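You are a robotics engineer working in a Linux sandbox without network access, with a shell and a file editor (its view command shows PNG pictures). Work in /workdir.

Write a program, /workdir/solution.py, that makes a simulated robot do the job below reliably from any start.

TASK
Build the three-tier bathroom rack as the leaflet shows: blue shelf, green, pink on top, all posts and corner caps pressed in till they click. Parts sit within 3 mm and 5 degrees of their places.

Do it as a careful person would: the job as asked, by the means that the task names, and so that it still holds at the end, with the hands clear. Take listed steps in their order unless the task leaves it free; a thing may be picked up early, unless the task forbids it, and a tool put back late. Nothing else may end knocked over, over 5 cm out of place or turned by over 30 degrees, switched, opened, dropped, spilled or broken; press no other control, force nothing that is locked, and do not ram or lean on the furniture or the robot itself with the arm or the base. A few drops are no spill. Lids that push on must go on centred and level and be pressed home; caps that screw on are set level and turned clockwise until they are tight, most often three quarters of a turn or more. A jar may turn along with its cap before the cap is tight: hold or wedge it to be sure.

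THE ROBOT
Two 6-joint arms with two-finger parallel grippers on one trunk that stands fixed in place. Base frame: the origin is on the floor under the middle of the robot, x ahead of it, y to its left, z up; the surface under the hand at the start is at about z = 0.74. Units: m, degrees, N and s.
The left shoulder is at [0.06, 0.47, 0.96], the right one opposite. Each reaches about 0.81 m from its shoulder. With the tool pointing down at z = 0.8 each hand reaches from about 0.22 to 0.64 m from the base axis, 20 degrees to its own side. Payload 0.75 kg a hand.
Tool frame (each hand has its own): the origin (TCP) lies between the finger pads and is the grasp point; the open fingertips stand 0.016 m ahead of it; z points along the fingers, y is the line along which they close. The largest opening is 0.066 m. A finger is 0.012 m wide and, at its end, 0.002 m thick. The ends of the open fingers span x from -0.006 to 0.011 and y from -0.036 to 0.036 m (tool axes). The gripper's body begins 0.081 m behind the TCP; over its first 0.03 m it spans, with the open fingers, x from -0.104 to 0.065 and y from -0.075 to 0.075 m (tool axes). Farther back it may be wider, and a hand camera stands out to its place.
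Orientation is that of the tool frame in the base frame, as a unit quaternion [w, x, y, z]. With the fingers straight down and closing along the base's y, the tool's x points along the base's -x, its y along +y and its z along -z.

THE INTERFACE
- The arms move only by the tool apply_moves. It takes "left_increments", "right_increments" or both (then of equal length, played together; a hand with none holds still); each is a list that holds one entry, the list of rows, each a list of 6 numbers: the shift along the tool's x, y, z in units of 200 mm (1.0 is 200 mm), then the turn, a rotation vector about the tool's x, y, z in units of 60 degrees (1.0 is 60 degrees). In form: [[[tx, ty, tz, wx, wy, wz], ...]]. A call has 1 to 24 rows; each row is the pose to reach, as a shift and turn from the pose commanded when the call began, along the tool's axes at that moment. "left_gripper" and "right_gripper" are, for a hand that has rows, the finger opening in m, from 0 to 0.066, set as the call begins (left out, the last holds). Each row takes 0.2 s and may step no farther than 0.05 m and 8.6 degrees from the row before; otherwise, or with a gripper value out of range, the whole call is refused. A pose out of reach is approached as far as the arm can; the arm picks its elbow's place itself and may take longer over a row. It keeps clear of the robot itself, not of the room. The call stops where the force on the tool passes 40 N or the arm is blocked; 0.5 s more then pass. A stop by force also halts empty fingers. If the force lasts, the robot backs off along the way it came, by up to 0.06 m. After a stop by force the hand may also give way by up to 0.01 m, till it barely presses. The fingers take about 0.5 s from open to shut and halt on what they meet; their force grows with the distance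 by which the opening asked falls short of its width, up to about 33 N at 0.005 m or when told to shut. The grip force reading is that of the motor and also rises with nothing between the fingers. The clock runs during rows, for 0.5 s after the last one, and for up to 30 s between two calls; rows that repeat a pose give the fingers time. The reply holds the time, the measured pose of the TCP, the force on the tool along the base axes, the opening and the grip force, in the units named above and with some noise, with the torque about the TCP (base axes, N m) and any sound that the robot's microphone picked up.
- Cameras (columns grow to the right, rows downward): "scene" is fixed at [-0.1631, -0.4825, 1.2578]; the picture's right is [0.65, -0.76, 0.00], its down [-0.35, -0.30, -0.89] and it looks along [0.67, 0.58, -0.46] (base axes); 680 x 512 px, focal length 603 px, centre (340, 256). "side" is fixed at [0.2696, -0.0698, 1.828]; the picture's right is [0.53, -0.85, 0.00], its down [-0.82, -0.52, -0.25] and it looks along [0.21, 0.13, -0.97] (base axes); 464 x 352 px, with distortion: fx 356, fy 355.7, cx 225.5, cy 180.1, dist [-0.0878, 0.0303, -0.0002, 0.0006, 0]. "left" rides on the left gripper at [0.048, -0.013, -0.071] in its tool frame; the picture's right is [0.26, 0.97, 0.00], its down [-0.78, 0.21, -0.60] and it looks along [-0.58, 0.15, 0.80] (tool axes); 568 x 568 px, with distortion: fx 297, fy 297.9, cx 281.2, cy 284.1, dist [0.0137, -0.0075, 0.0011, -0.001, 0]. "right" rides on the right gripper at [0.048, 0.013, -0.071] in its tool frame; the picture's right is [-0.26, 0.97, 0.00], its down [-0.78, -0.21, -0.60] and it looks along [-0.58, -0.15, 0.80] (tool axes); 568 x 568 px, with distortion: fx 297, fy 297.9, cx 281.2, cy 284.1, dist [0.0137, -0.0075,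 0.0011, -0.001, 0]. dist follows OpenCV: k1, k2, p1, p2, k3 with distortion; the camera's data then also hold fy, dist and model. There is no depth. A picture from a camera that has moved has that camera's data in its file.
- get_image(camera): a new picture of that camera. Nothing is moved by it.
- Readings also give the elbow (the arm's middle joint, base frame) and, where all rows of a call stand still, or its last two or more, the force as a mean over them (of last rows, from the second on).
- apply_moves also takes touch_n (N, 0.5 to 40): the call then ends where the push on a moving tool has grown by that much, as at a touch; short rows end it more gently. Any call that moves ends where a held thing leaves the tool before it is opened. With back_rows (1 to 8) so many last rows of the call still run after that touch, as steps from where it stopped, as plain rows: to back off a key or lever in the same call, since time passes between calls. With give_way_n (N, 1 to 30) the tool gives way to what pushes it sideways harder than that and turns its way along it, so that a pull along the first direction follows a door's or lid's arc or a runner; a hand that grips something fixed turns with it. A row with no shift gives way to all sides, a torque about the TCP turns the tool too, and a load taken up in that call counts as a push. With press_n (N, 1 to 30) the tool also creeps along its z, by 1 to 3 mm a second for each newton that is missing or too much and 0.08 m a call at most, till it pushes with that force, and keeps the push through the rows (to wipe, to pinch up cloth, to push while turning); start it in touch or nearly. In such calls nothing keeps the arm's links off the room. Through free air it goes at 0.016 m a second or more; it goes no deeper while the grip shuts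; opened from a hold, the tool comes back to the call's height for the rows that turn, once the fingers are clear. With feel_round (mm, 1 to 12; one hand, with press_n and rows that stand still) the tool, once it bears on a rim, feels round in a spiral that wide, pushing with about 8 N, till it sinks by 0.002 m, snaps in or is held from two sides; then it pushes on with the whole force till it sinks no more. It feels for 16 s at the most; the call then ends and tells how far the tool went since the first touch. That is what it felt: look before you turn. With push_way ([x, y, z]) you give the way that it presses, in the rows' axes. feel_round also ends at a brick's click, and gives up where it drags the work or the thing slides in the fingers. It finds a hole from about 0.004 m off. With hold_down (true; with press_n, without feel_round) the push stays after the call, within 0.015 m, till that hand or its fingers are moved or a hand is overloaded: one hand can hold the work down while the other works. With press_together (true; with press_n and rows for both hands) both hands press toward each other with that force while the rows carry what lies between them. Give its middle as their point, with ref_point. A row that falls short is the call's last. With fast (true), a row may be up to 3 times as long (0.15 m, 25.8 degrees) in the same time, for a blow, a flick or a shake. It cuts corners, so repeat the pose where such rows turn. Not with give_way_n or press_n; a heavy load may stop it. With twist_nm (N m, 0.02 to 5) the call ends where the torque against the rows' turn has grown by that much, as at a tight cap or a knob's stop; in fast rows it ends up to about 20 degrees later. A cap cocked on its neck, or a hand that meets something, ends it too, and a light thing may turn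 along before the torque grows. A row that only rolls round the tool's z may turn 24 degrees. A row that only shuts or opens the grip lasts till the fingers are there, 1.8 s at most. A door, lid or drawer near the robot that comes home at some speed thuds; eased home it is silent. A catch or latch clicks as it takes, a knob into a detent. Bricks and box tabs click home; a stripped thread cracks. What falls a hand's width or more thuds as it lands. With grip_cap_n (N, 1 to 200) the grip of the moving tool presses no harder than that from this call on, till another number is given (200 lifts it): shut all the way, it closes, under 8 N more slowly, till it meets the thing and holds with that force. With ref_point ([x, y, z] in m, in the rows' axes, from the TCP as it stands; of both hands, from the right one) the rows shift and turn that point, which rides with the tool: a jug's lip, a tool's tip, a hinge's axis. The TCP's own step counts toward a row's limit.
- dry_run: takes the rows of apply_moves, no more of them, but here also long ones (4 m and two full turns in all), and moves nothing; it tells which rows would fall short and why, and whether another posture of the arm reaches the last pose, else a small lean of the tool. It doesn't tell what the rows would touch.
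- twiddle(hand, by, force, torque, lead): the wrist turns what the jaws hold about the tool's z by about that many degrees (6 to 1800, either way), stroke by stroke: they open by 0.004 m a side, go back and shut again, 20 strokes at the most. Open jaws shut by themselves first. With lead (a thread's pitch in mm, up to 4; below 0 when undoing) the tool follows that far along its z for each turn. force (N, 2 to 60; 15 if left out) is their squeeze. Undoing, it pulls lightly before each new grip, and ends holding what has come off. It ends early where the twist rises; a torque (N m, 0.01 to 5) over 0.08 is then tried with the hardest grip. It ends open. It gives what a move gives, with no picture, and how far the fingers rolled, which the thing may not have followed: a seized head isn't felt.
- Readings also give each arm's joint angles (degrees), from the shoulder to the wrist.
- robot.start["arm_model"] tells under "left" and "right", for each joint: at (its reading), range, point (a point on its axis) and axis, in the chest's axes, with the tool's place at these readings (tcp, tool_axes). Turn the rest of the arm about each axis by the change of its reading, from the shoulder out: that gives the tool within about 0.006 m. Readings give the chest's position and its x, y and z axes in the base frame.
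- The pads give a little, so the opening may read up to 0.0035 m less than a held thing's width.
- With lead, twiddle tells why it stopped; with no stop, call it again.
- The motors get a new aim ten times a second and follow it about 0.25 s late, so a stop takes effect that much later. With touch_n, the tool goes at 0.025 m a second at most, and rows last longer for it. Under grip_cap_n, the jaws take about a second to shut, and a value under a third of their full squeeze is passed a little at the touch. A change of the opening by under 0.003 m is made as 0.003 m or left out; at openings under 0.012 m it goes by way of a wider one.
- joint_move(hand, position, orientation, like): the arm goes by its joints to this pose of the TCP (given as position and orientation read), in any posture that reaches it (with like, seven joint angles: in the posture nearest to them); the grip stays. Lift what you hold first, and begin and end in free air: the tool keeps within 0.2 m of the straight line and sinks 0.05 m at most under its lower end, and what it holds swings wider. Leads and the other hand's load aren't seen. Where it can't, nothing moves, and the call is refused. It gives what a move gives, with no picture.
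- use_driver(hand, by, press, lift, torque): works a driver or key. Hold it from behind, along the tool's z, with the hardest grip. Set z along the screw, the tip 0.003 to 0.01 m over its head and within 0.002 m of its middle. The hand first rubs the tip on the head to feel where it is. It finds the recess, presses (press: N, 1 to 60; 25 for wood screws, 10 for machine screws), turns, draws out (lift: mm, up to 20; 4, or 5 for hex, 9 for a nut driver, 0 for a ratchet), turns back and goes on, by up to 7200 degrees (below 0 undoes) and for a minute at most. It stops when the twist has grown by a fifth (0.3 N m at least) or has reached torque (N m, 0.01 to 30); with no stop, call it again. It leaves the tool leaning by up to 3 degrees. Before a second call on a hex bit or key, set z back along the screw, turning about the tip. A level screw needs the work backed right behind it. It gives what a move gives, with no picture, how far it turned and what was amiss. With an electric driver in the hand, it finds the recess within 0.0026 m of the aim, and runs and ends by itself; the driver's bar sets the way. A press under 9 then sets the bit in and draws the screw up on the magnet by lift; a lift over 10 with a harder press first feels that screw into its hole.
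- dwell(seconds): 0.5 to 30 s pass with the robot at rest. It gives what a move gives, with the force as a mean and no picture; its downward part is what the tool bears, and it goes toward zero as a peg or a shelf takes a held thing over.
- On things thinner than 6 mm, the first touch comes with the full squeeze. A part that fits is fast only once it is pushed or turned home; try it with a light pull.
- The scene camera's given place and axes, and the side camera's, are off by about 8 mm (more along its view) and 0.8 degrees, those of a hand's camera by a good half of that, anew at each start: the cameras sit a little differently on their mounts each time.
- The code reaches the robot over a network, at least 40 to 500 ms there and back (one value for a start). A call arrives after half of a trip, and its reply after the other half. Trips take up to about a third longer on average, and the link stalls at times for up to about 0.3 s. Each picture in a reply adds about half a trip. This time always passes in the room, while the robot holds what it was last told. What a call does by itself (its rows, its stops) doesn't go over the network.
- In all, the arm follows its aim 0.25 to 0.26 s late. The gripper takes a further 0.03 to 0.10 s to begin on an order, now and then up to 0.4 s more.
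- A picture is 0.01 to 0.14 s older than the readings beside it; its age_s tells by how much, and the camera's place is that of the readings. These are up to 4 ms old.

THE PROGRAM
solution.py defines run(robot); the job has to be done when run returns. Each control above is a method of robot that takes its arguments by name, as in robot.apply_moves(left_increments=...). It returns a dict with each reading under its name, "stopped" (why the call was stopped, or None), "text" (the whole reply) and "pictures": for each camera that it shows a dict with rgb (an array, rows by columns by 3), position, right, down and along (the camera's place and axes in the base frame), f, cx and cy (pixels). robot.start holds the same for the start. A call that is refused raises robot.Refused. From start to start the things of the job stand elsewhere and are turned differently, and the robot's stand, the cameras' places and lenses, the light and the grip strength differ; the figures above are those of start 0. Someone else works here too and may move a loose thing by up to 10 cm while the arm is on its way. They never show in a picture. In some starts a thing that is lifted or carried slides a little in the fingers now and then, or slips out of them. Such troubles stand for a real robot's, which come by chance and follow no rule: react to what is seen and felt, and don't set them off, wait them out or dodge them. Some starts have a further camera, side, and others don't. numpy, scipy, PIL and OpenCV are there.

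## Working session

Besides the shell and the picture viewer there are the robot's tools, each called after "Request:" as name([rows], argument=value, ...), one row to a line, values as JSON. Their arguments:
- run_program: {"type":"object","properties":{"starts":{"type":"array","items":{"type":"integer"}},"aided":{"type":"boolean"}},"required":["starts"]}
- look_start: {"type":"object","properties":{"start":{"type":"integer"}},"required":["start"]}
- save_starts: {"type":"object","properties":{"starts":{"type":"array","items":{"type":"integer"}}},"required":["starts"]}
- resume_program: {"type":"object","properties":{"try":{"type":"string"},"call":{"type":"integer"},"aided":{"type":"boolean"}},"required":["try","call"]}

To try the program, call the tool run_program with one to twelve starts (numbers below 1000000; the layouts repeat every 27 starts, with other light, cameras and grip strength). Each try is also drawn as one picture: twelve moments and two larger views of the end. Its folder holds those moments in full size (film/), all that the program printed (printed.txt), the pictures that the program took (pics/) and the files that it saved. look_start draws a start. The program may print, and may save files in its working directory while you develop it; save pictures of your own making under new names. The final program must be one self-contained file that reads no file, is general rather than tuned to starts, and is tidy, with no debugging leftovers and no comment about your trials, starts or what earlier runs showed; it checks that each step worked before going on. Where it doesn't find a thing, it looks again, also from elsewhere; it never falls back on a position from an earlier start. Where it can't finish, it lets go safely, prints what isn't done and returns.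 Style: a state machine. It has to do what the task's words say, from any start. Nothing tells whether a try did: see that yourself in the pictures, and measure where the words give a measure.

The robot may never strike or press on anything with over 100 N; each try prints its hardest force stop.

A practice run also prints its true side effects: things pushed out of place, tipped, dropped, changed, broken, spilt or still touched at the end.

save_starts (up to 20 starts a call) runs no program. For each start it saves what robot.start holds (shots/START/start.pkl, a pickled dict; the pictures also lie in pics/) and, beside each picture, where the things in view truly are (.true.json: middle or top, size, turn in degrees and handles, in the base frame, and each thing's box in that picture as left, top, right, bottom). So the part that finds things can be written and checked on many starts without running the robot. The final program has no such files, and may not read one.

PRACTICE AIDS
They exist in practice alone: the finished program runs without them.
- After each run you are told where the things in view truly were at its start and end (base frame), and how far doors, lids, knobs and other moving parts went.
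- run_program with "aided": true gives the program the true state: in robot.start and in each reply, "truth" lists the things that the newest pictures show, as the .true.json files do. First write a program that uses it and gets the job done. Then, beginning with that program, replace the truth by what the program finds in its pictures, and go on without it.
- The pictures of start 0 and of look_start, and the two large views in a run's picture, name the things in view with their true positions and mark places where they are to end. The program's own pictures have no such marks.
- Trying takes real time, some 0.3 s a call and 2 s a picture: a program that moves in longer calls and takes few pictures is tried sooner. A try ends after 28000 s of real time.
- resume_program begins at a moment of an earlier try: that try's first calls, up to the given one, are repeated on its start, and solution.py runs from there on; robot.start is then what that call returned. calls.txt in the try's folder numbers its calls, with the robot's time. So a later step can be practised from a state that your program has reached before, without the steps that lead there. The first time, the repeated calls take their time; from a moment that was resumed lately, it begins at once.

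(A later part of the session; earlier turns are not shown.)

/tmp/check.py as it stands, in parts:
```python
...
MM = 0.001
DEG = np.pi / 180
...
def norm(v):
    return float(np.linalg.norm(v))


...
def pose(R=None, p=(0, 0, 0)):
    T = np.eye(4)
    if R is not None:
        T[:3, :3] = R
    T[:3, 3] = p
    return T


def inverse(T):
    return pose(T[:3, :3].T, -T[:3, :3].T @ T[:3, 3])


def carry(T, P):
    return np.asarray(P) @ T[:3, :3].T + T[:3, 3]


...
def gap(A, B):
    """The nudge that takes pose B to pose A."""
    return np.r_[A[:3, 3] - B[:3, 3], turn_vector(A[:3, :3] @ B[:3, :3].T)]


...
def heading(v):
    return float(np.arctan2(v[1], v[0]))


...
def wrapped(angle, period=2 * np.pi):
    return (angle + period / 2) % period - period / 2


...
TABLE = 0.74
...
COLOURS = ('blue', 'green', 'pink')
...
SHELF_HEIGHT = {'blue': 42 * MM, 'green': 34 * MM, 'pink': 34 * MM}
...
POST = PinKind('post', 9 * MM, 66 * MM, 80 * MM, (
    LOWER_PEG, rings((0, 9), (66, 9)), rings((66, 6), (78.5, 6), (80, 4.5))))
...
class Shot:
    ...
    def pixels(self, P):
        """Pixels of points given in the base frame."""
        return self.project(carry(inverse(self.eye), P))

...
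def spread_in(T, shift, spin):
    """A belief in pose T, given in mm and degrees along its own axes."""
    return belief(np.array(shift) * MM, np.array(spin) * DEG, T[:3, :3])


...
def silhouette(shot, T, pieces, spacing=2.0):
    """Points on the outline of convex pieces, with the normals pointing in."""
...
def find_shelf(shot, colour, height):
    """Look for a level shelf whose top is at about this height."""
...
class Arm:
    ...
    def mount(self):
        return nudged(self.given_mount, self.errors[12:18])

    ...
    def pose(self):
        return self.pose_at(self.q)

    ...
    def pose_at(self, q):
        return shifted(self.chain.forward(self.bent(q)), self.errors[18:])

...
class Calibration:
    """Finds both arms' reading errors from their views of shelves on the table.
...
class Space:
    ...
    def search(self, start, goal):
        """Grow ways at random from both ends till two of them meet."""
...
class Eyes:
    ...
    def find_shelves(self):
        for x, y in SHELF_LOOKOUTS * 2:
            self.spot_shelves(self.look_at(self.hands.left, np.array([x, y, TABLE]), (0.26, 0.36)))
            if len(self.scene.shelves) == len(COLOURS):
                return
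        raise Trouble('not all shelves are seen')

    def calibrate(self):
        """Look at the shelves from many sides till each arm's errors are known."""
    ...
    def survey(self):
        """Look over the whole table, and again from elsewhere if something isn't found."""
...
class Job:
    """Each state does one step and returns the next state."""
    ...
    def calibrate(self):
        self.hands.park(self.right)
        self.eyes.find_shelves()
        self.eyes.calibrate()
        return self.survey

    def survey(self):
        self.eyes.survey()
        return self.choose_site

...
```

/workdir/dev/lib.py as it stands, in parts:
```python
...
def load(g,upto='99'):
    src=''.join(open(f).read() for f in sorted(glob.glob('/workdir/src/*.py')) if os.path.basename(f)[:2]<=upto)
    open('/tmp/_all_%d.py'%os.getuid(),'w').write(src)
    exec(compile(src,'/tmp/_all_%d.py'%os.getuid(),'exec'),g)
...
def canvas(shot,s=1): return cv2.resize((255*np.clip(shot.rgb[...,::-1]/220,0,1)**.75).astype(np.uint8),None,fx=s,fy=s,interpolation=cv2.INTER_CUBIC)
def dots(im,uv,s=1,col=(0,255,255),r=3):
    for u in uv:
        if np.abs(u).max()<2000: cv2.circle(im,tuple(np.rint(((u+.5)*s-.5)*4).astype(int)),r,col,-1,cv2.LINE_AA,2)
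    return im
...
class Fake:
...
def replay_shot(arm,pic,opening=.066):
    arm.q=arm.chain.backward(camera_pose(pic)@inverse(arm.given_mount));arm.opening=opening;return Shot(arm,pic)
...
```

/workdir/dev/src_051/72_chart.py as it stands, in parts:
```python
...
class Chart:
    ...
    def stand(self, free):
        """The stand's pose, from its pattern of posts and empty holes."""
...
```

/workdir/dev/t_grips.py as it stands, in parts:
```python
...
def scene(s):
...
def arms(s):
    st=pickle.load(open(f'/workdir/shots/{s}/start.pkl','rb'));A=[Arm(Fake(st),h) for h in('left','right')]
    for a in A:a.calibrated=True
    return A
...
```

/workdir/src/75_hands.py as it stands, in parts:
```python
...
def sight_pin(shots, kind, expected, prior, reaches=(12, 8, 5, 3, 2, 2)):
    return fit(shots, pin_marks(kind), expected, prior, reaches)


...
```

```bash
cd /workdir/dev; cat ../src/72_chart.py; cat > replay.py <<'E'
"""offline replay of an unaided run's calibration and first survey"""
from lib import *
import lib,json
from PIL import Image
lib.LOG_=print;lib.SHOTS_=lambda s:None
def pic(d,n):
    p=json.load(open(f'{d}/{n}.json'));p['rgb']=np.asarray(Image.open(f'{d}/{n}.png').convert('RGB'));return p
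def names(d): return sorted(os.path.basename(f)[:-4] for f in glob.glob(d+'/*.png') if not os.path.basename(f).startswith('000'))
def setup(run,start):
    d=f'/workdir/runs/{run}/pics';job=Job(Fake(pickle.load(open(f'/workdir/shots/{start}/start.pkl','rb'))));queue=names(d)
    def look_at(arm,*a,**k):
        n=queue.pop(0);assert n.endswith(arm.side),(n,arm.side);s=replay_shot(arm,pic(d,n));s.name=n;return s
    job.eyes.look_at=look_at;job.hands.park=lambda arm:None
    return job,queue,d
E
cat > g_.py <<'E'
from replay import *
job,queue,d=setup('053_start618',618)
job.eyes.find_shelves();job.eyes.calibrate();print(queue[:3])
job.eyes.survey();print(queue[:3])
print(job.scene.stand[:3,3]/MM,heading(job.scene.stand[:3,0])/DEG)
for p in job.scene.pins:print(p.kind.name,p.middle/MM)
arm=job.left
s=replay_shot(arm,pic(d,'163_left'),.032)
pin=min(job.scene.pins,key=lambda p:norm(p.middle-[.497,-.081,.795]))
T=pin.pose;f=sight_pin([s],POST,T,spread_in(T,(8,8,2),(1.5,1.5,.1)));print(f.share,f.hits,gap(f.pose,T)/np.repeat([MM,DEG],3))
im=canvas(s,2)
for X_,c in((T,(0,0,255)),(f.pose,(0,255,255))):dots(im,s.pixels(carry(X_,silhouette(s,inverse(s.eye)@X_,POST.pieces,3)[0])),2,c,4)
for p in job.scene.pins:dots(im,s.pixels(carry(p.pose,silhouette(s,inverse(s.eye)@p.pose,p.kind.pieces,3)[0])),2,(0,0,255),3)
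cv2.imwrite('/workdir/v/m.jpg',im)
E
python g_.py
```

```text
# ------------------------------------------------------- charting the table

CELL = 2 * MM


def blurred(layer, width):
    return cv2.GaussianBlur(layer, (0, 0), width / CELL)


def clearest(shots, point, count):
    """The pictures that show a point from nearest by."""
    showing = [shot for shot in shots if shot.lookup(shot.free, shot.pixels(point))]
    return sorted(showing, key=lambda shot: norm(shot.eye[:3, 3] - point))[:count]


def agreed_pin(shots, kind, expected, prior):
    """Fit a pin in each picture by itself. Gives the mean share and the best of the poses."""
    fits = [fit([shot], pin_marks(kind), expected, prior, (7, 5, 3, 2, 2)) for shot in shots]
    best = max(fits, key=lambda found: found.hits * found.share ** 2, default=None)
    return sum(found.hits for found in fits) / max(sum(found.count for found in fits), 30), best and best.pose


def standing_pin(shots, kind, seat, least_share=0.3):
    """The pin that stands in this seat, or None."""
    expected = pose(None, seat)
    shots = clearest(shots, carry(expected, kind.body / 2 * Z), 4)
    share, T = agreed_pin(shots, kind, expected, spread_in(expected, (3, 3, 1.5), (1, 1, 0.1)))
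    axis = carry(expected, beads(0.2 * kind.body * Z, kind.body * Z, kind.body / 8))
    grey = [shot.lookup(shot.greyness, shot.pixels(axis))[shot.lookup(shot.free, shot.pixels(axis))] for shot in shots]
    grey = np.concatenate([[0], *grey]).mean()
    LOG_('    standing', round(share, 2), round(grey, 2), len(shots))
    return Pin(kind, T) if share > least_share and grey > 0.7 else None


def lying(kind, middle, yaw):
    """The pose of a pin that lies with its middle at a point."""
    return pose(frame_along(level(yaw), -Z), middle - (kind.top - PEG) / 2 * level(yaw))


def footprint(kind, yaw):
    """A filter that answers to a lying pin with nothing grey round it."""
    half = int((kind.top + PEG) / 2 / CELL) + 6
    inside = np.zeros((2 * half + 1,) * 2, np.uint8)
    for piece in kind.pieces:
        corners = carry(lying(kind, np.zeros(3), yaw), piece)[:, 1::-1] / CELL + half
        cv2.fillConvexPoly(inside, cv2.convexHull(np.rint(16 * corners).astype(np.int32)), 1, shift=4)
    around = cv2.dilate(inside, np.ones((7, 7), np.uint8)) - inside
    return np.float32(inside / inside.sum() - around / around.sum())


class Chart:
    """Lays what many pictures show on level planes over a patch of the table."""

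    def __init__(self, shots, low, high):
        self.shots, self.low = shots, np.array(low[:2], float)
        self.xs, self.ys = (np.arange(low[k], high[k], CELL) for k in (0, 1))
        self.cells = np.stack(np.broadcast_arrays(self.xs[:, None], self.ys, 0.0), -1)

    def layer(self, feature, height):
        """Each cell's mean of a feature over the pictures, the near and steep ones counting most."""
        total, cover = np.zeros((2, *self.cells.shape[:2]), np.float32)
        for shot in self.shots:
            eye = shot.eye[:3, 3]
            near = np.ix_(np.abs(self.xs - eye[0]) < 0.5, np.abs(self.ys - eye[1]) < 0.5)
            P = carry(inverse(shot.eye), self.cells[near] + height * Z)
            uv = shot.project(P)
            weight = shot.lookup(shot.free, uv) * (P[..., 2] > 0.05) * (
                0.1 * max(eye[2] - height, 0) / np.linalg.norm(P, axis=-1) ** 3)
            total[near] += weight * shot.lookup(getattr(shot, feature), uv)
            cover[near] += weight
        return total / (cover + 0.03)

    def within(self, T, half):
        """The cells inside a rectangle."""
        return (np.abs(carry(inverse(T), self.cells + T[2, 3] * Z)[..., :2]) < half).all(-1)

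    def hide(self, pieces):
        self.shots = [shot.without(pieces) for shot in self.shots]

    def room(self):
        """The table's front edge, the wall on its left, and points on the leaflet's foot."""
        wood = self.layer('woodness', TABLE)
        rows = (wood > 0.5).sum(1) > 0.4 / CELL
        columns = (wood[rows] > 0.5).sum(0) > 0.06 / CELL
        if not rows.any() or not columns.any():
            raise Trouble('the table is not seen')
        front, wall = self.xs[rows].min(), self.ys[columns].max()
        white = self.layer('greyness', TABLE) > 0.7
        white &= (self.cells[..., 0] > front + 0.25) & (self.cells[..., 1] < wall - 0.03)
        sheets = blobs(cv2.morphologyEx(np.uint8(white), cv2.MORPH_OPEN, np.ones((1, 25), np.uint8)), 10, 600)
        foot = [self.cells[sheet[:, j].argmax(), j] for sheet in sheets[:1] for j in np.flatnonzero(sheet.any(0))[::5]]
        return front, wall, np.reshape(foot, (-1, 3)) + TABLE * Z

    def columns(self, base):
        """How much each cell looks like an upright post with its shoulder at this height."""
        return np.min([self.layer('greyness', base + height) for height in (0.012, 0.035, 0.058)], 0)

    def stand(self, free):
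        """The stand's pose, from its pattern of posts and empty holes."""
        spots = np.maximum(self.columns(STAND_TOP), self.layer('darkness', STAND_TOP))
        spots = (blurred(spots, 3 * MM) - blurred(spots, 12 * MM)) * free
        margin, best = int(0.11 / CELL), (0, None)
        padded = np.pad(np.tanh(2 * spots), margin)
        for yaw in np.arange(0, 180, 1.0) * DEG:
            offsets = np.rint(SOCKETS @ about_z(yaw).T / CELL).astype(int) + margin
            score = sum(padded[i:i + len(self.xs), j:j + len(self.ys)] for i, j, _ in offsets) / len(SOCKETS)
            if score.max() > best[0]:
                x, y, _ = self.cells[np.unravel_index(score.argmax(), score.shape)]
                best = score.max(), flat_pose(x, y, STAND_TOP, yaw)
        LOG_('    stand score', best[0])
        return best[1] if best[0] > 0.45 else None

    def lying_pins(self, floor, free, kinds):
        """The posts and caps that lie on a level floor, with their middles in the free cells."""
        grey, pins = self.layer('greyness', floor + 0.01), []
        for kind in kinds:
            yaws = np.arange(24) * np.pi / (24 if kind is POST else 12)
            scores = np.array([cv2.filter2D(grey, -1, footprint(kind, yaw)) for yaw in yaws]) * free
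            for _ in range(10):
                k, i, j = np.unravel_index(scores.argmax(), scores.shape)
                if scores[k, i, j] < 0.45:
                    break
                middle = self.cells[i, j] + (floor + kind.radius) * Z
                shots = clearest(self.shots, middle, 3)
                guesses = [lying(kind, middle, yaws[k] + n * np.pi / 2) for n in range(1 if kind is POST else 4)]
                share, T = max((agreed_pin(shots, kind, T, spread_in(T, (1, 4, 4), (25, 1.5, 0.1))) for T in guesses),
                               key=lambda option: option[0])
                LOG_('    lying', kind.name, middle, round(scores[k, i, j], 2), round(share, 2), len(shots))
                covered = self.within(flat_pose(*middle, yaws[k]), ((kind.top + PEG) / 2 + 4 * MM, 0.016))
                scores[:, covered] = 0
                if share > 0.64:
                    pins.append(Pin(kind, T))
                    free = free & ~covered
        return pins

    def loose_pins(self, floor, free, kinds):
        """The pins that lie on a level floor, then the posts that have landed on their pegs."""
        yield from self.lying_pins(floor, free, kinds)
        if POST in kinds:
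            for spot in blobs((self.columns(floor + PEG) > 0.6) & free, 0, 30):
                if spot.sum() < 250:
                    yield standing_pin(self.shots, POST, self.cells[spot].mean(0) + (floor + PEG) * Z, 0.6)


left 11 0.3490786872231576 [ 0.05 -0.2   0.24  2.62 -0.43  3.11  0.    0.28 -0.39 -0.13  0.05 -0.   -0.08  1.52  1.99 -0.28  0.35  0.07  0.    0.   -0.23]
right 11 0.42528428473228613 [ 0.51  0.06  0.48 -2.84 -1.03  0.82  0.    0.25 -0.22  0.34 -0.37 -0.   -6.32  0.27 10.65 -0.57 -0.15 -0.01 -0.03  0.12  1.78]
['086_left', '089_left', '091_left']
    stand score 0.774872
    standing 0.76 0.94 4
    standing 0.72 0.95 4
    standing 0.0 0.0 4
    standing 0.65 0.88 4
    standing 0.66 0.97 4
    standing 0.0 0.0 4
    standing 0.48 0.82 4
    standing 0.8 0.97 4
    standing 0.04 0.06 4
    standing 0.75 0.93 4
    standing 0.82 0.97 4
    standing 0.0 0.03 4
    lying cap [ 0.44 -0.33  0.75] 0.79 0.87 3
    lying cap [ 0.62 -0.2   0.75] 0.74 0.9 3
    lying cap [0.64 0.03 0.75] 0.65 0.79 3
    lying cap [ 0.29 -0.01  0.75] 0.6 0.69 3
    lying cap [ 0.58 -0.56  0.75] 0.47 0.33 3
['129_left', '137_left', '139_left']
[ 480. -162.  762.] 78.0
post [ 520.91 -252.31  795.29]
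post [ 462.58 -239.27  795.59]
post [ 532.02 -201.9   794.17]
post [ 476.61 -188.49  795.68]
post [ 543.33 -149.97  795.78]
post [ 487.57 -138.73  794.4 ]
post [ 555.19 -100.61  794.56]
post [498.84 -88.16 794.75]
cap [ 441.67 -328.02  751.09]
cap [ 619.05 -196.58  750.8 ]
cap [645.47  26.25 750.91]
cap [292.96 -15.11 751.02]
0.06711691 8.590964 [-0.88 -1.17 -0.01 -0.07  0.31  0.  ]
```

View /workdir/v/m.jpg

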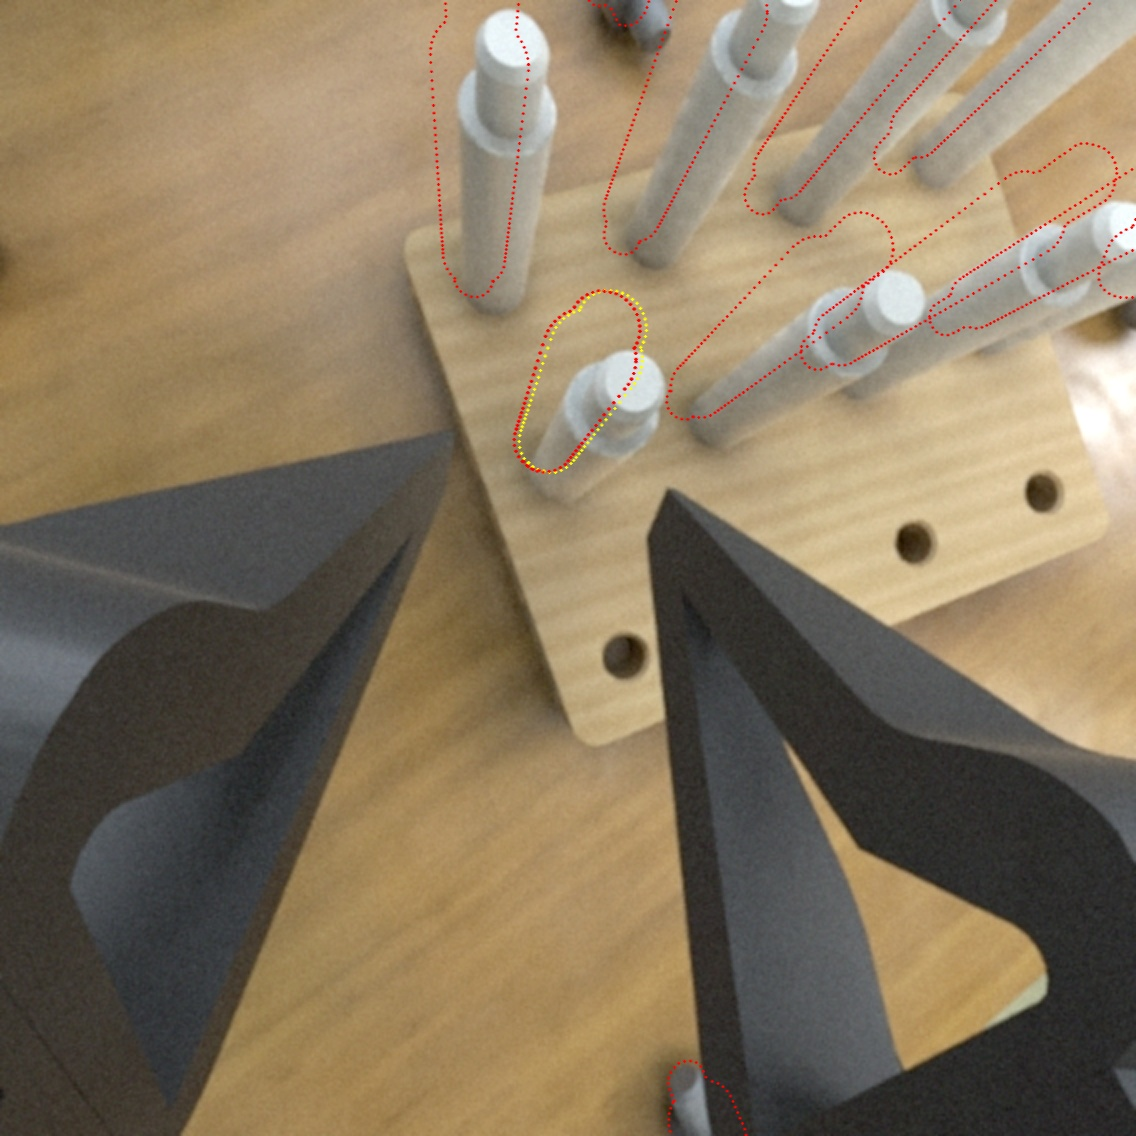

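```bash
cd /workdir/dev; cat > g_.py <<'E'
import glob,re,numpy as np
rows=[]
for f in sorted(glob.glob('/workdir/runs/0[345]*/log.txt')):
    for l in open(f):
        m=re.search(r'\] (pick|take) (\w) (\w+) share ([\d.]+) hits (\d+) moved\(tool\) \[([^\]]*)\]',l)
        if m: rows.append((m[1],m[2],m[3],float(m[4]),np.linalg.norm(np.array(m[6].split(),float)),f.split('/')[3]))
for key in sorted({r[:3] for r in rows}):
    v=np.array([r[4] for r in rows if r[:3]==key]);s=np.array([r[3] for r in rows if r[:3]==key])
    print(key,len(v),'moved pct 50/90/99/max',np.percentile(v,[50,90,99,100]).round(1),'low share',(s<.45).sum())
print([ (r[5],r[:3],r[3]) for r in rows if r[3]<.45])
E
python g_.py; cat > g2_.py <<'E'
from replay import *
job,queue,d=setup('053_start618',618)
job.eyes.find_shelves();job.eyes.calibrate()
truth={'blue':(.474,.181,-174),'green':(.358,.394,-93),'pink':(.552,.52,-70)}
for s in job.eyes.first_shots:
    out=[]
    for c in COLOURS:
        f=find_shelf(s,c,TABLE+SHELF_HEIGHT[c])
        if f is not None:out.append(f'{c} {(f.pose[:3,3]-[*truth[c][:2],TABLE+SHELF_HEIGHT[c]])/MM} {wrapped(heading(f.pose[:3,0])-truth[c][2]*DEG,np.pi)/DEG:.1f}')
    print(s.name,(s.q/DEG).round(),out)
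E
python g2_.py
```

```text
('pick', 'l', 'cap') 46 moved pct 50/90/99/max [1.3 2.5 6.7 8.7] low share 0
('pick', 'l', 'post') 26 moved pct 50/90/99/max [1.  3.5 6.6 7.4] low share 1
('pick', 'r', 'cap') 165 moved pct 50/90/99/max [1.2 2.5 3.6 6.5] low share 5
('pick', 'r', 'post') 323 moved pct 50/90/99/max [1.9 4.1 6.8 7.3] low share 2
('take', 'l', 'cap') 145 moved pct 50/90/99/max [1.9 3.5 7.3 8.2] low share 0
('take', 'l', 'post') 283 moved pct 50/90/99/max [ 2.4  5.   9.4 14.1] low share 0
('take', 'r', 'cap') 30 moved pct 50/90/99/max [2.3 4.8 6.  6.2] low share 1
('take', 'r', 'post') 8 moved pct 50/90/99/max [3.7 5.9 6.8 6.9] low share 0
[('032_start110', ('pick', 'r', 'cap'), 0.0), ('034_start110', ('pick', 'r', 'cap'), 0.0), ('037_start227', ('pick', 'r', 'post'), 0.06), ('037_start228', ('pick', 'r', 'post'), 0.35), ('041_start255', ('pick', 'r', 'cap'), 0.0), ('042_start255', ('pick', 'l', 'post'), 0.4), ('050_start519', ('pick', 'r', 'cap'), 0.13), ('050_start541', ('pick', 'r', 'cap'), 0.0), ('051_start572', ('take', 'r', 'cap'), 0.36)]
left 11 0.3490786872231576 [ 0.05 -0.2   0.24  2.62 -0.43  3.11  0.    0.28 -0.39 -0.13  0.05 -0.   -0.08  1.52  1.99 -0.28  0.35  0.07  0.    0.   -0.23]
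right 11 0.42528428473228613 [ 0.51  0.06  0.48 -2.84 -1.03  0.82  0.    0.25 -0.22  0.34 -0.37 -0.   -6.32  0.27 10.65 -0.57 -0.15 -0.01 -0.03  0.12  1.78]
012_left [-52.   5. 108.  22.  52. -99.] ['blue [-4.45 -5.32  0.56] -1.0', 'green [-1.45 -4.04  0.71] -0.9']
015_left [-27.   1.  98.   2.  93. -65.] ['green [-1.13 -3.45  0.12] -1.0', 'pink [ 1.42 -6.42 -0.05] -0.9']
019_left [ -10.    3.  102.   18.   60. -149.] ['pink [ 1.56 -6.39 -0.29] -0.9']
023_left [-32.  20.  91.  -5.  62.   6.] ['blue [-4.38 -5.3   0.2 ] -1.0']
025_left [-19.   7.  91.   3.  94.  86.] ['blue [-4.24 -4.95  0.12] -1.0', 'green [-1.15 -3.27 -0.05] -1.0']
031_left [ -16.  -21.  136.   32.   36. -140.] ['pink [ 1.68 -6.54 -0.03] -0.9']
035_left [-31.  10. 100.  -7.  58.   7.] ['blue [-4.39 -5.03  0.3 ] -0.9']
037_left [-15.  -5. 122.  -2.  64.  20.] ['blue [-4.5  -5.11  0.25] -1.0', 'green [-0.87 -3.62 -0.22] -1.0', 'pink [ 1.99 -6.41 -0.64] -0.9']
041_left [ -14.    8.  107.   25.   53. -132.] ['pink [ 1.5  -6.3  -0.34] -1.0']
045_left [ -2.   5. 104. -37.  69.  63.] ['blue [-4.29 -5.24 -0.13] -1.0']
048_left [-15.  -3. 119.  -3.  68. -46.] ['green [-1.09 -3.42 -0.09] -1.1', 'pink [ 1.58 -6.67 -0.11] -0.9']
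050_left [ -7.   1. 100.  13.  70.  -6.] ['pink [ 1.43 -6.43 -0.26] -0.9']
054_right [44. 37. 65. 36. 52.  8.] ['blue [ 3.16 -6.41 -0.59] 0.2', 'green [ 2.03 -5.37 -1.07] 0.2', 'pink [ 0.94 -8.65  1.15] 0.1']
057_right [52. 37. 40. 13. 76. 62.] ['blue [ 3.33 -6.25 -0.2 ] 0.2', 'pink [ 2.02 -6.46  0.19] 0.3']
061_right [ 48.   1. 115.  38.  20. -89.] ['blue [ 2.68 -6.21  0.28] 0.2']
063_right [56. 12. 95.  5. 33.  9.] ['blue [ 2.86 -6.54  0.2 ] 0.2', 'green [ 1.94 -6.75 -0.45] 0.1']
066_right [ 42.  41.  46.  26.  70. -88.] ['blue [ 3.2  -6.1  -0.17] 0.3', 'green [ 1.48 -6.37 -0.26] 0.2', 'pink [ 1.63 -6.32  0.06] 0.1']
068_right [  31.   40.   44.   41.   74. -166.] ['blue [ 3.53 -6.36 -0.34] 0.2', 'green [ 2.64 -6.89 -0.1 ] -0.0']
072_right [ 53.  34.  74.  13.  35. -32.] ['blue [ 3.38 -6.47  0.32] 0.2']
074_right [ 51.  33.  53.  10.  67. -29.] ['blue [ 3.53 -6.7   0.07] 0.2', 'green [ 2.42 -8.28  0.66] 0.2', 'pink [ 1.49 -8.71  0.77] 0.3']
077_right [ 42.  27.  72.  28.  53. -70.] ['blue [ 3.36 -6.36  0.12] 0.2']
079_right [ 60.  42.  49.  -7.  59. -30.] ['blue [ 3.55 -6.14  0.34] 0.2', 'pink [ 1.75 -7.45  0.01] 0.3']
081_right [ 45.  31.  70.  25.  47. -92.] ['blue [ 3.4  -6.44 -0.19] 0.2', 'pink [ 1.73 -7.57  0.02] 0.2']
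084_right [61. 36. 50. -4. 67. 20.] ['blue [ 3.35 -6.24  0.36] 0.3', 'green [ 2.13 -6.31 -0.52] 0.2']
```

Request:
save_starts(starts=[607,608,612,614,615,620,633,644,655])

```text
shots/607: start.pkl, pics/000_scene.true.json, pics/000_right.true.json, pics/000_left.true.json, pics/000_side.true.json
shots/608: start.pkl, pics/000_scene.true.json, pics/000_right.true.json, pics/000_left.true.json, pics/000_side.true.json
shots/612: start.pkl, pics/000_scene.true.json, pics/000_right.true.json, pics/000_left.true.json, pics/000_side.true.json
shots/614: start.pkl, pics/000_scene.true.json, pics/000_right.true.json, pics/000_left.true.json, pics/000_side.true.json
shots/615: start.pkl, pics/000_scene.true.json, pics/000_right.true.json, pics/000_left.true.json, pics/000_side.true.json
shots/620: start.pkl, pics/000_scene.true.json, pics/000_right.true.json, pics/000_left.true.json, pics/000_side.true.json
shots/633: start.pkl, pics/000_scene.true.json, pics/000_right.true.json, pics/000_left.true.json, pics/000_side.true.json
shots/644: start.pkl, pics/000_scene.true.json, pics/000_right.true.json, pics/000_left.true.json, pics/000_side.true.json
shots/655: start.pkl, pics/000_scene.true.json, pics/000_right.true.json, pics/000_left.true.json, pics/000_side.true.json
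```

```bash
cd /workdir; python - <<'E'
import json,pickle,numpy as np
print(json.dumps(json.load(open('shots/618/pics/000_scene.true.json')))[:700])
s=pickle.load(open('shots/618/start.pkl','rb'))
for k in('left','right'):
    for kk,v in s['arm_model'][k].items():print(k,kk,np.array(v).tolist())
E
```

```text
{"time_s": 0.0, "things": [{"name": "blue shelf", "centre": [0.474, 0.181, 0.761], "size": [0.21, 0.14, 0.042], "yaw": -174.0, "tilt": 0, "foot_top_z": [0.74, 0.782], "box": [209, 173, 365, 265]}, {"name": "green shelf", "centre": [0.358, 0.394, 0.757], "size": [0.21, 0.14, 0.034], "yaw": -93.0, "tilt": 0, "foot_top_z": [0.74, 0.774], "box": [125, 146, 232, 225]}, {"name": "pink shelf", "centre": [0.552, 0.52, 0.757], "size": [0.21, 0.14, 0.034], "yaw": -70.0, "tilt": 0, "foot_top_z": [0.74, 0.774], "box": [193, 109, 307, 169]}, {"name": "rack post", "centre": [0.554, -0.094, 0.795], "size": [0.018, 0.018, 0.094], "yaw": 77.0, "tilt": 0, "foot_top_z": [0.748, 0.842], "box": [423, 235, 440, 2
left at [51.67, 15.62, 0.0, 75.08, 0.02, 90.03, 51.55]
left range [[-175.0, 175.0], [-104.0, 70.0], [0.0, 0.0], [2.0, 178.0], [-175.0, 175.0], [-105.0, 126.0], [-175.0, 175.0]]
left point [[0.06, 0.47, -0.048], [0.06, 0.47, 0.0], [0.06, 0.47, 0.0], [0.1457, 0.3616, 0.2729], [0.2697, 0.2048, 0.2704], [0.3317, 0.1263, 0.2692], [0.3308, 0.1273, 0.1645]]
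left axis [[0.0, 0.0, -1.0], [0.7845, 0.6202, 0.0], [0.0, 0.0, 0.0], [0.7845, 0.6202, 0.0], [-0.6201, 0.7844, 0.0123], [0.7845, 0.6202, -0.0004], [0.0083, -0.0098, 0.9999]]
left slides [False, False, False, False, False, False, False]
left tcp [0.3301, 0.1283, 0.0695]
left tool_axes [[-1.0, 0.0014, 0.0075], [0.0014, 1.0, 0.0098], [-0.0075, 0.0098, -0.9999]]
right at [42.22, 13.9, 0.0, 81.43, 0.07, 85.39, 42.05]
right range [[-175.0, 175.0], [-104.0, 70.0], [0.0, 0.0], [2.0, 178.0], [-175.0, 175.0], [-105.0, 126.0], [-175.0, 175.0]]
right point [[0.06, -0.47, -0.0481], [0.06, -0.47, 0.0], [0.06, -0.47, 0.0], [0.1562, -0.3827, 0.2769], [0.3037, -0.2489, 0.2583], [0.3774, -0.182, 0.249], [0.3763, -0.1828, 0.1443]]
right axis [[0.0, 0.0, 1.0], [-0.672, 0.7405, 0.0], [0.0, 0.0, 0.0], [-0.672, 0.7405, 0.0], [0.7373, 0.6691, -0.093], [-0.6719, 0.7406, 0.0012], [-0.0102, -0.0076, -0.9999]]
right slides [False, False, False, False, False, False, False]
right tcp [0.3754, -0.1835, 0.0493]
right tool_axes [[-1.0, -0.0021, 0.0094], [-0.0022, 1.0, -0.0076], [-0.0094, -0.0076, -0.9999]]
```

```bash
cd /workdir/dev; cat > g2_.py <<'E'
from replay import *
lib.LOG_=lambda *a:None
out={}
keep=[];C=lib.Calibration
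class C2(C):
    def __init__(s,*a):C.__init__(s,*a);keep.append(s)
lib.Calibration=C2
for run in sorted(glob.glob('/workdir/runs/05[23]_*')):
    start=int(run.split('start')[1]);job,queue,d=setup(os.path.basename(run),start)
    try:job.eyes.find_shelves();job.eyes.calibrate()
    except AssertionError as e:print(start,'replay off',e);continue
    truth={}
    for f in glob.glob(f'/workdir/shots/{start}/pics/*.true.json'):
        for t in json.load(open(f))['things']:
            if t['name'].endswith(' shelf'):truth[t['name'].split()[0]]=(*t['centre'][:2],t['yaw'])
    cal=keep[-1]
    out[start]=dict(truth=truth,views=[(v[0].side,*v[1:]) for v in cal.views])
    print(start,'shift L',job.left.errors[18:]/MM,'R',job.right.errors[18:]/MM)
    for arm in(job.left,job.right):
        line=[]
        for c in COLOURS:
            Ts=[arm.pose_at(q)@arm.mount@seen for a,q,seen,_,cc in cal.views if a is arm and cc==c]
            if Ts:line.append(f"{c} n{len(Ts)} {np.median([(T[:2,3]-truth[c][:2])/MM for T in Ts],0).round(1)} {np.median([wrapped(heading(T[:3,0])-truth[c][2]*DEG,np.pi)/DEG for T in Ts]):.2f}")
        print('   ',arm.side[0],*line)
pickle.dump(out,open('cal_views.pkl','wb'))
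E
python g2_.py
```

```text
607 shift L [ 0.   -1.4   0.77] R [-0.    1.4   0.91]
    l blue n5 [-6.5  3.9] 1.06 green n4 [-9.6  3.1] 0.65 pink n11 [-9.7  5.1] 0.62
    r blue n12 [-6.6  4. ] 1.08 green n2 [-9.2  3.4] 0.74 pink n7 [-9.8  4.8] 0.57
608 shift L [0.01 1.87 0.82] R [-0.01 -1.87  0.7 ]
    l blue n5 [-7.  -3.8] -0.56 green n4 [-4.4 -2.6] -0.25 pink n6 [-4.5 -5. ] -0.32
    r blue n12 [-7.2 -3.7] -0.53 green n6 [-4.5 -2.5] -0.22
612 shift L [-0.03  1.36  0.83] R [ 0.03 -1.36  1.02]
    l blue n4 [ 2.7 -3.1] -0.50 green n4 [ 5.2 -2.7] -0.58 pink n7 [ 4.5 -4.5] -0.38
    r blue n12 [ 2.6 -3.2] -0.57
614 shift L [-0.08  1.97  0.38] R [ 0.08 -1.97 -0.08]
    l blue n6 [ 2.5 -2.9] -1.23 green n6 [ 6.5 -0.6] -1.39 pink n8 [ 8.9 -4.5] -0.92
    r blue n12 [ 2.4 -2.8] -1.25 green n5 [ 6.4 -0.3] -1.43
615 shift L [0.01 0.17 0.08] R [-0.01 -0.17  1.27]
    l blue n7 [0.1 3.6] 0.59 green n7 [-2.9  3.2] 0.91 pink n6 [-1.9  4.5] 0.48
    r blue n12 [0.4 3.8] 0.60 green n2 [-4.   4.6] 0.82 pink n6 [-2.5  2.8] 0.41
618 shift L [ 0.03 -0.12 -0.23] R [-0.03  0.12  1.78]
    l blue n6 [-4.4 -5.2] -0.95 green n7 [-1.2 -3.6] -1.01 pink n7 [ 1.6 -6.4] -0.90
    r blue n12 [ 3.4 -6.4] 0.22 green n5 [ 2.3 -6.7] 0.20 pink n5 [ 1.8 -7.3] 0.26
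620 shift L [-0.01 -2.16 -0.02] R [0.01 2.16 2.42]
    l blue n6 [5.2 1. ] 0.21 green n4 [4.7 0.6] -0.13 pink n8 [4.2 0.5] 0.13
    r blue n11 [5.3 1. ] 0.24 green n8 [4.5 0.3] -0.11 pink n7 [ 2.9 -1.5] 0.21
633 shift L [-0.04  1.24  0.4 ] R [ 0.04 -1.24  0.21]
    l blue n4 [ 4.3 -1.5] -0.24 green n6 [ 4.4 -1.9] 0.30 pink n7 [ 3.7 -2. ] -0.20
    r blue n12 [ 4.2 -1.3] -0.26 green n4 [ 4.4 -2.1] 0.32
644 shift L [ 0.02 -0.85  0.75] R [-0.02  0.85  2.23]
    l blue n6 [5.1 4.2] 0.47 green n6 [2.3 1.6] 0.85 pink n9 [2.6 3.7] 0.13
    r blue n12 [5.2 4.2] 0.50 green n3 [2.  3.1] 0.80 pink n4 [2.1 2.6] -0.04
655 shift L [0.02 0.73 0.97] R [-0.02 -0.73  1.46]
    l blue n6 [2.8 4.7] 1.06 green n4 [-1.8  3.5] 0.77 pink n9 [-0.3  6. ] 1.00
    r blue n12 [2.8 5.2] 1.15 green n1 [-1.6  4.2] 0.62 pink n8 [-0.3  5.5] 0.95
```

```bash
cd /workdir/dev; cat > g3_.py <<'E'
from replay import *
lib.LOG_=lambda *a:None
data=pickle.load(open('cal_views.pkl','rb'))
base=Calibration.SPREAD.copy()
def solve(start,spread):
    job=Job(Fake(pickle.load(open(f'/workdir/shots/{start}/start.pkl','rb'))));arms={'left':job.left,'right':job.right}
    Calibration.SPREAD=spread;cal=Calibration([job.left,job.right]);views=[(arms[v[0]],*v[1:]) for v in data[start]['views']]
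    nl=sum(v[0] is job.left for v in views)
    for n in (nl//2,nl,nl+5,nl+9,len(views)):cal.views=views[:n];m=cal.solve()
    return job,cal,m
for xy,z in((1.5,1.5),(3,1.5),(6,1.5),(6,3),(12,3)):
    sp=base.copy();sp[18:20]=xy*MM;sp[20]=z*MM;print('prior',xy,z)
    for start in data:
        job,cal,m=solve(start,sp)
        est={}
        for arm in(job.left,job.right):
            Ts=[arm.pose_at(q)@arm.mount@seen for a,q,seen,_,cc in cal.views if a is arm and cc=='blue']
            est[arm.side]=np.r_[np.median([T[:2,3]/MM for T in Ts],0),np.median([wrapped(heading(T[:3,0])-data[start]['truth']['blue'][2]*DEG,np.pi)/DEG for T in Ts])]
        print(' ',start,'rms misfit %.3f'%np.sqrt(np.mean(np.minimum(cal.misfits,2)**2)),'L-R',est['left']-est['right'],'shift L',job.left.errors[18:]/MM,'R',job.right.errors[18:]/MM,'R q',job.right.errors[:6]/DEG)
E
python g3_.py
```

```text
prior 1.5 1.5
  607 rms misfit 0.438 L-R [ 0.04 -0.08 -0.02] shift L [ 0.   -1.4   0.77] R [-0.    1.4   0.91] R q [ 0.12 -0.28  0.3   1.02 -0.36  3.37]
  608 rms misfit 0.496 L-R [ 0.22 -0.15 -0.03] shift L [0.01 1.87 0.82] R [-0.01 -1.87  0.7 ] R q [-0.3  -0.15 -0.47  0.85  3.3   3.17]
  612 rms misfit 0.424 L-R [0.09 0.08 0.07] shift L [-0.03  1.36  0.83] R [ 0.03 -1.36  1.02] R q [-0.83 -0.08 -0.07  1.81  0.5   0.61]
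  614 rms misfit 0.667 L-R [ 0.06 -0.12  0.02] shift L [-0.08  1.97  0.38] R [ 0.08 -1.97 -0.08] R q [-1.67 -0.28 -0.09  3.69  1.37  1.97]
  615 rms misfit 0.544 L-R [-0.27 -0.26 -0.01] shift L [0.01 0.17 0.08] R [-0.01 -0.17  1.27] R q [ 0.21  0.18 -0.27  0.89 -1.2  -0.33]
  618 rms misfit 0.514 L-R [-7.73  1.17 -1.17] shift L [ 0.03 -0.12 -0.23] R [-0.03  0.12  1.78] R q [ 0.51  0.06  0.48 -2.84 -1.03  0.82]
  620 rms misfit 0.512 L-R [-0.15 -0.06 -0.03] shift L [-0.01 -2.16 -0.02] R [0.01 2.16 2.42] R q [ 0.04  0.38 -0.15 -0.54 -0.98  1.73]
  633 rms misfit 0.369 L-R [ 0.12 -0.2   0.02] shift L [-0.04  1.24  0.4 ] R [ 0.04 -1.24  0.21] R q [-1.04 -0.74  0.26  2.88 -1.16 -0.67]
  644 rms misfit 0.574 L-R [-0.06 -0.03 -0.03] shift L [ 0.02 -0.85  0.75] R [-0.02  0.85  2.23] R q [ 0.98  0.46 -0.26 -1.61 -2.51  0.52]
  655 rms misfit 0.549 L-R [-0.03 -0.5  -0.08] shift L [0.02 0.73 0.97] R [-0.02 -0.73  1.46] R q [-0.04  0.6  -0.58  2.05 -2.65 -0.69]
prior 3 1.5
  607 rms misfit 0.437 L-R [ 0.06 -0.1  -0.01] shift L [ 0.   -1.69  0.77] R [-0.    1.69  0.59] R q [ 0.11 -0.33  0.34  1.02 -0.35  3.35]
  608 rms misfit 0.493 L-R [ 0.19 -0.1  -0.05] shift L [0.05 2.35 0.92] R [-0.05 -2.35  0.98] R q [-0.27 -0.   -0.56  0.84  3.3   3.19]
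  612 rms misfit 0.419 L-R [0.09 0.12 0.02] shift L [-0.12  1.84  0.88] R [ 0.12 -1.84  1.23] R q [-0.79 -0.05 -0.08  1.8   0.49  0.62]
  614 rms misfit 0.668 L-R [-0.01 -0.07  0.  ] shift L [-0.31  2.35  0.41] R [ 0.31 -2.35  0.17] R q [-1.62 -0.24 -0.12  3.68  1.35  2.  ]
  615 rms misfit 0.544 L-R [-0.28 -0.26 -0.01] shift L [0.05 0.19 0.08] R [-0.05 -0.19  1.28] R q [ 0.21  0.18 -0.28  0.89 -1.2  -0.33]
  618 rms misfit 0.523 L-R [-0.29 -0.16 -0.01] shift L [ 0.25 -4.78 -0.42] R [-0.25  4.78  1.83] R q [ 0.61  0.16  0.43 -2.84 -1.05  0.81]
  620 rms misfit 0.510 L-R [-0.16 -0.12 -0.03] shift L [-0.05 -2.47 -0.02] R [0.05 2.47 2.19] R q [ 0.02  0.34 -0.11 -0.54 -0.97  1.69]
  633 rms misfit 0.365 L-R [ 0.1  -0.17  0.01] shift L [-0.15  1.49  0.37] R [ 0.15 -1.49  0.47] R q [-1.01 -0.71  0.24  2.88 -1.17 -0.65]
  644 rms misfit 0.575 L-R [-0.04 -0.05 -0.02] shift L [ 0.07 -1.01  0.71] R [-0.07  1.01  2.13] R q [ 0.96  0.43 -0.25 -1.61 -2.51  0.52]
  655 rms misfit 0.548 L-R [-0.04 -0.49 -0.09] shift L [0.07 0.85 1.  ] R [-0.07 -0.85  1.54] R q [-0.04  0.62 -0.6   2.05 -2.66 -0.69]
prior 6 1.5
  607 rms misfit 0.436 L-R [ 0.07 -0.11 -0.  ] shift L [ 0.01 -1.78  0.77] R [-0.01  1.78  0.49] R q [ 0.1  -0.35  0.35  1.02 -0.34  3.35]
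  608 rms misfit 0.492 L-R [ 0.19 -0.09 -0.06] shift L [0.21 2.52 0.95] R [-0.21 -2.52  1.07] R q [-0.28  0.05 -0.6   0.84  3.3   3.2 ]
  612 rms misfit 0.418 L-R [ 0.09  0.13 -0.  ] shift L [-0.47  2.01  0.9 ] R [ 0.47 -2.01  1.31] R q [-0.74 -0.04 -0.09  1.8   0.48  0.62]
  614 rms misfit 0.669 L-R [-0.02 -0.06 -0.01] shift L [-1.16  2.47  0.42] R [ 1.16 -2.47  0.25] R q [-1.5  -0.23 -0.13  3.68  1.34  2.01]
  615 rms misfit 0.544 L-R [-0.28 -0.26 -0.01] shift L [0.2  0.2  0.08] R [-0.2  -0.2   1.29] R q [ 0.19  0.18 -0.28  0.89 -1.2  -0.33]
  618 rms misfit 0.522 L-R [-0.27 -0.19 -0.  ] shift L [ 0.89 -5.   -0.44] R [-0.89  5.    1.65] R q [ 0.52  0.12  0.46 -2.84 -1.03  0.8 ]
  620 rms misfit 0.510 L-R [-0.15 -0.14 -0.03] shift L [-0.17 -2.56 -0.02] R [0.17 2.56 2.12] R q [ 0.03  0.32 -0.1  -0.54 -0.96  1.68]
  633 rms misfit 0.364 L-R [ 0.1  -0.16  0.01] shift L [-0.58  1.57  0.37] R [ 0.58 -1.57  0.56] R q [-0.96 -0.69  0.23  2.87 -1.18 -0.64]
  644 rms misfit 0.576 L-R [-0.03 -0.06 -0.02] shift L [ 0.27 -1.05  0.7 ] R [-0.27  1.05  2.1 ] R q [ 0.93  0.43 -0.24 -1.61 -2.51  0.52]
  655 rms misfit 0.548 L-R [-0.05 -0.49 -0.09] shift L [0.28 0.89 1.01] R [-0.28 -0.89  1.57] R q [-0.07  0.63 -0.6   2.05 -2.66 -0.69]
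prior 6 3
  607 rms misfit 0.436 L-R [ 0.07 -0.1  -0.  ] shift L [ 0.01 -1.68  0.93] R [-0.01  1.68  0.84] R q [ 0.11 -0.3   0.33  1.03 -0.35  3.35]
  608 rms misfit 0.490 L-R [ 0.22 -0.08 -0.05] shift L [0.22 2.68 1.28] R [-0.22 -2.68  1.8 ] R q [-0.26  0.18 -0.66  0.84  3.29  3.19]
  612 rms misfit 0.412 L-R [ 0.09  0.13 -0.02] shift L [-0.44  2.21  1.3 ] R [ 0.44 -2.21  2.07] R q [-0.73  0.06 -0.12  1.8   0.46  0.62]
  614 rms misfit 0.669 L-R [-0.02 -0.06 -0.01] shift L [-1.17  2.5   0.52] R [ 1.17 -2.5   0.35] R q [-1.5  -0.22 -0.14  3.67  1.33  2.01]
  615 rms misfit 0.542 L-R [-0.27 -0.26 -0.01] shift L [0.19 0.29 0.11] R [-0.19 -0.29  1.93] R q [ 0.2   0.27 -0.31  0.89 -1.22 -0.33]
  618 rms misfit 0.516 L-R [-0.27 -0.19 -0.  ] shift L [ 0.83 -4.83 -0.54] R [-0.83  4.83  2.49] R q [ 0.54  0.24  0.41 -2.84 -1.06  0.8 ]
  620 rms misfit 0.506 L-R [-0.14 -0.09 -0.03] shift L [-0.11 -2.39 -0.04] R [0.11 2.39 3.01] R q [ 0.04  0.46 -0.17 -0.54 -0.99  1.68]
  633 rms misfit 0.362 L-R [ 0.1  -0.16  0.01] shift L [-0.57  1.68  0.45] R [ 0.57 -1.68  0.98] R q [-0.95 -0.65  0.22  2.88 -1.19 -0.65]
  644 rms misfit 0.570 L-R [-0.03 -0.07 -0.01] shift L [ 0.25 -0.86  0.87] R [-0.25  0.86  2.97] R q [ 0.95  0.52 -0.27 -1.61 -2.54  0.52]
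  655 rms misfit 0.548 L-R [-0.01 -0.54 -0.09] shift L [0.3  1.05 1.25] R [-0.3  -1.05  2.36] R q [-0.06  0.77 -0.66  2.05 -2.67 -0.69]
prior 12 3
  607 rms misfit 0.436 L-R [ 0.07 -0.1  -0.  ] shift L [ 0.03 -1.71  0.93] R [-0.03  1.71  0.79] R q [ 0.1  -0.31  0.33  1.03 -0.35  3.35]
  608 rms misfit 0.490 L-R [ 0.22 -0.08 -0.06] shift L [0.78 2.73 1.29] R [-0.78 -2.73  1.84] R q [-0.33  0.2  -0.67  0.84  3.29  3.2 ]
  612 rms misfit 0.412 L-R [ 0.09  0.13 -0.03] shift L [-1.51  2.26  1.31] R [ 1.51 -2.26  2.1 ] R q [-0.6   0.07 -0.13  1.8   0.46  0.62]
  614 rms misfit 0.669 L-R [-0.02 -0.06 -0.01] shift L [-3.84  2.52  0.54] R [ 3.84 -2.52  0.38] R q [-1.18 -0.22 -0.14  3.67  1.33  2.01]
  615 rms misfit 0.542 L-R [-0.27 -0.26 -0.01] shift L [0.61 0.29 0.11] R [-0.61 -0.29  1.93] R q [ 0.15  0.27 -0.31  0.89 -1.22 -0.33]
  618 rms misfit 0.516 L-R [-0.26 -0.2  -0.  ] shift L [ 2.62 -4.89 -0.55] R [-2.62  4.89  2.41] R q [ 0.32  0.23  0.42 -2.84 -1.05  0.8 ]
  620 rms misfit 0.506 L-R [-0.14 -0.09 -0.03] shift L [-0.35 -2.42 -0.04] R [0.35 2.42 2.98] R q [ 0.07  0.45 -0.16 -0.54 -0.98  1.67]
  633 rms misfit 0.362 L-R [ 0.1  -0.16  0.01] shift L [-1.91  1.7   0.45] R [ 1.91 -1.7   1.02] R q [-0.79 -0.64  0.22  2.88 -1.19 -0.64]
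  644 rms misfit 0.570 L-R [-0.02 -0.07 -0.01] shift L [ 0.83 -0.87  0.87] R [-0.83  0.87  2.97] R q [ 0.88  0.52 -0.27 -1.61 -2.54  0.52]
  655 rms misfit 0.548 L-R [-0.01 -0.54 -0.09] shift L [1.   1.06 1.26] R [-1.   -1.06  2.38] R q [-0.14  0.77 -0.66  2.05 -2.67 -0.7 ]
```

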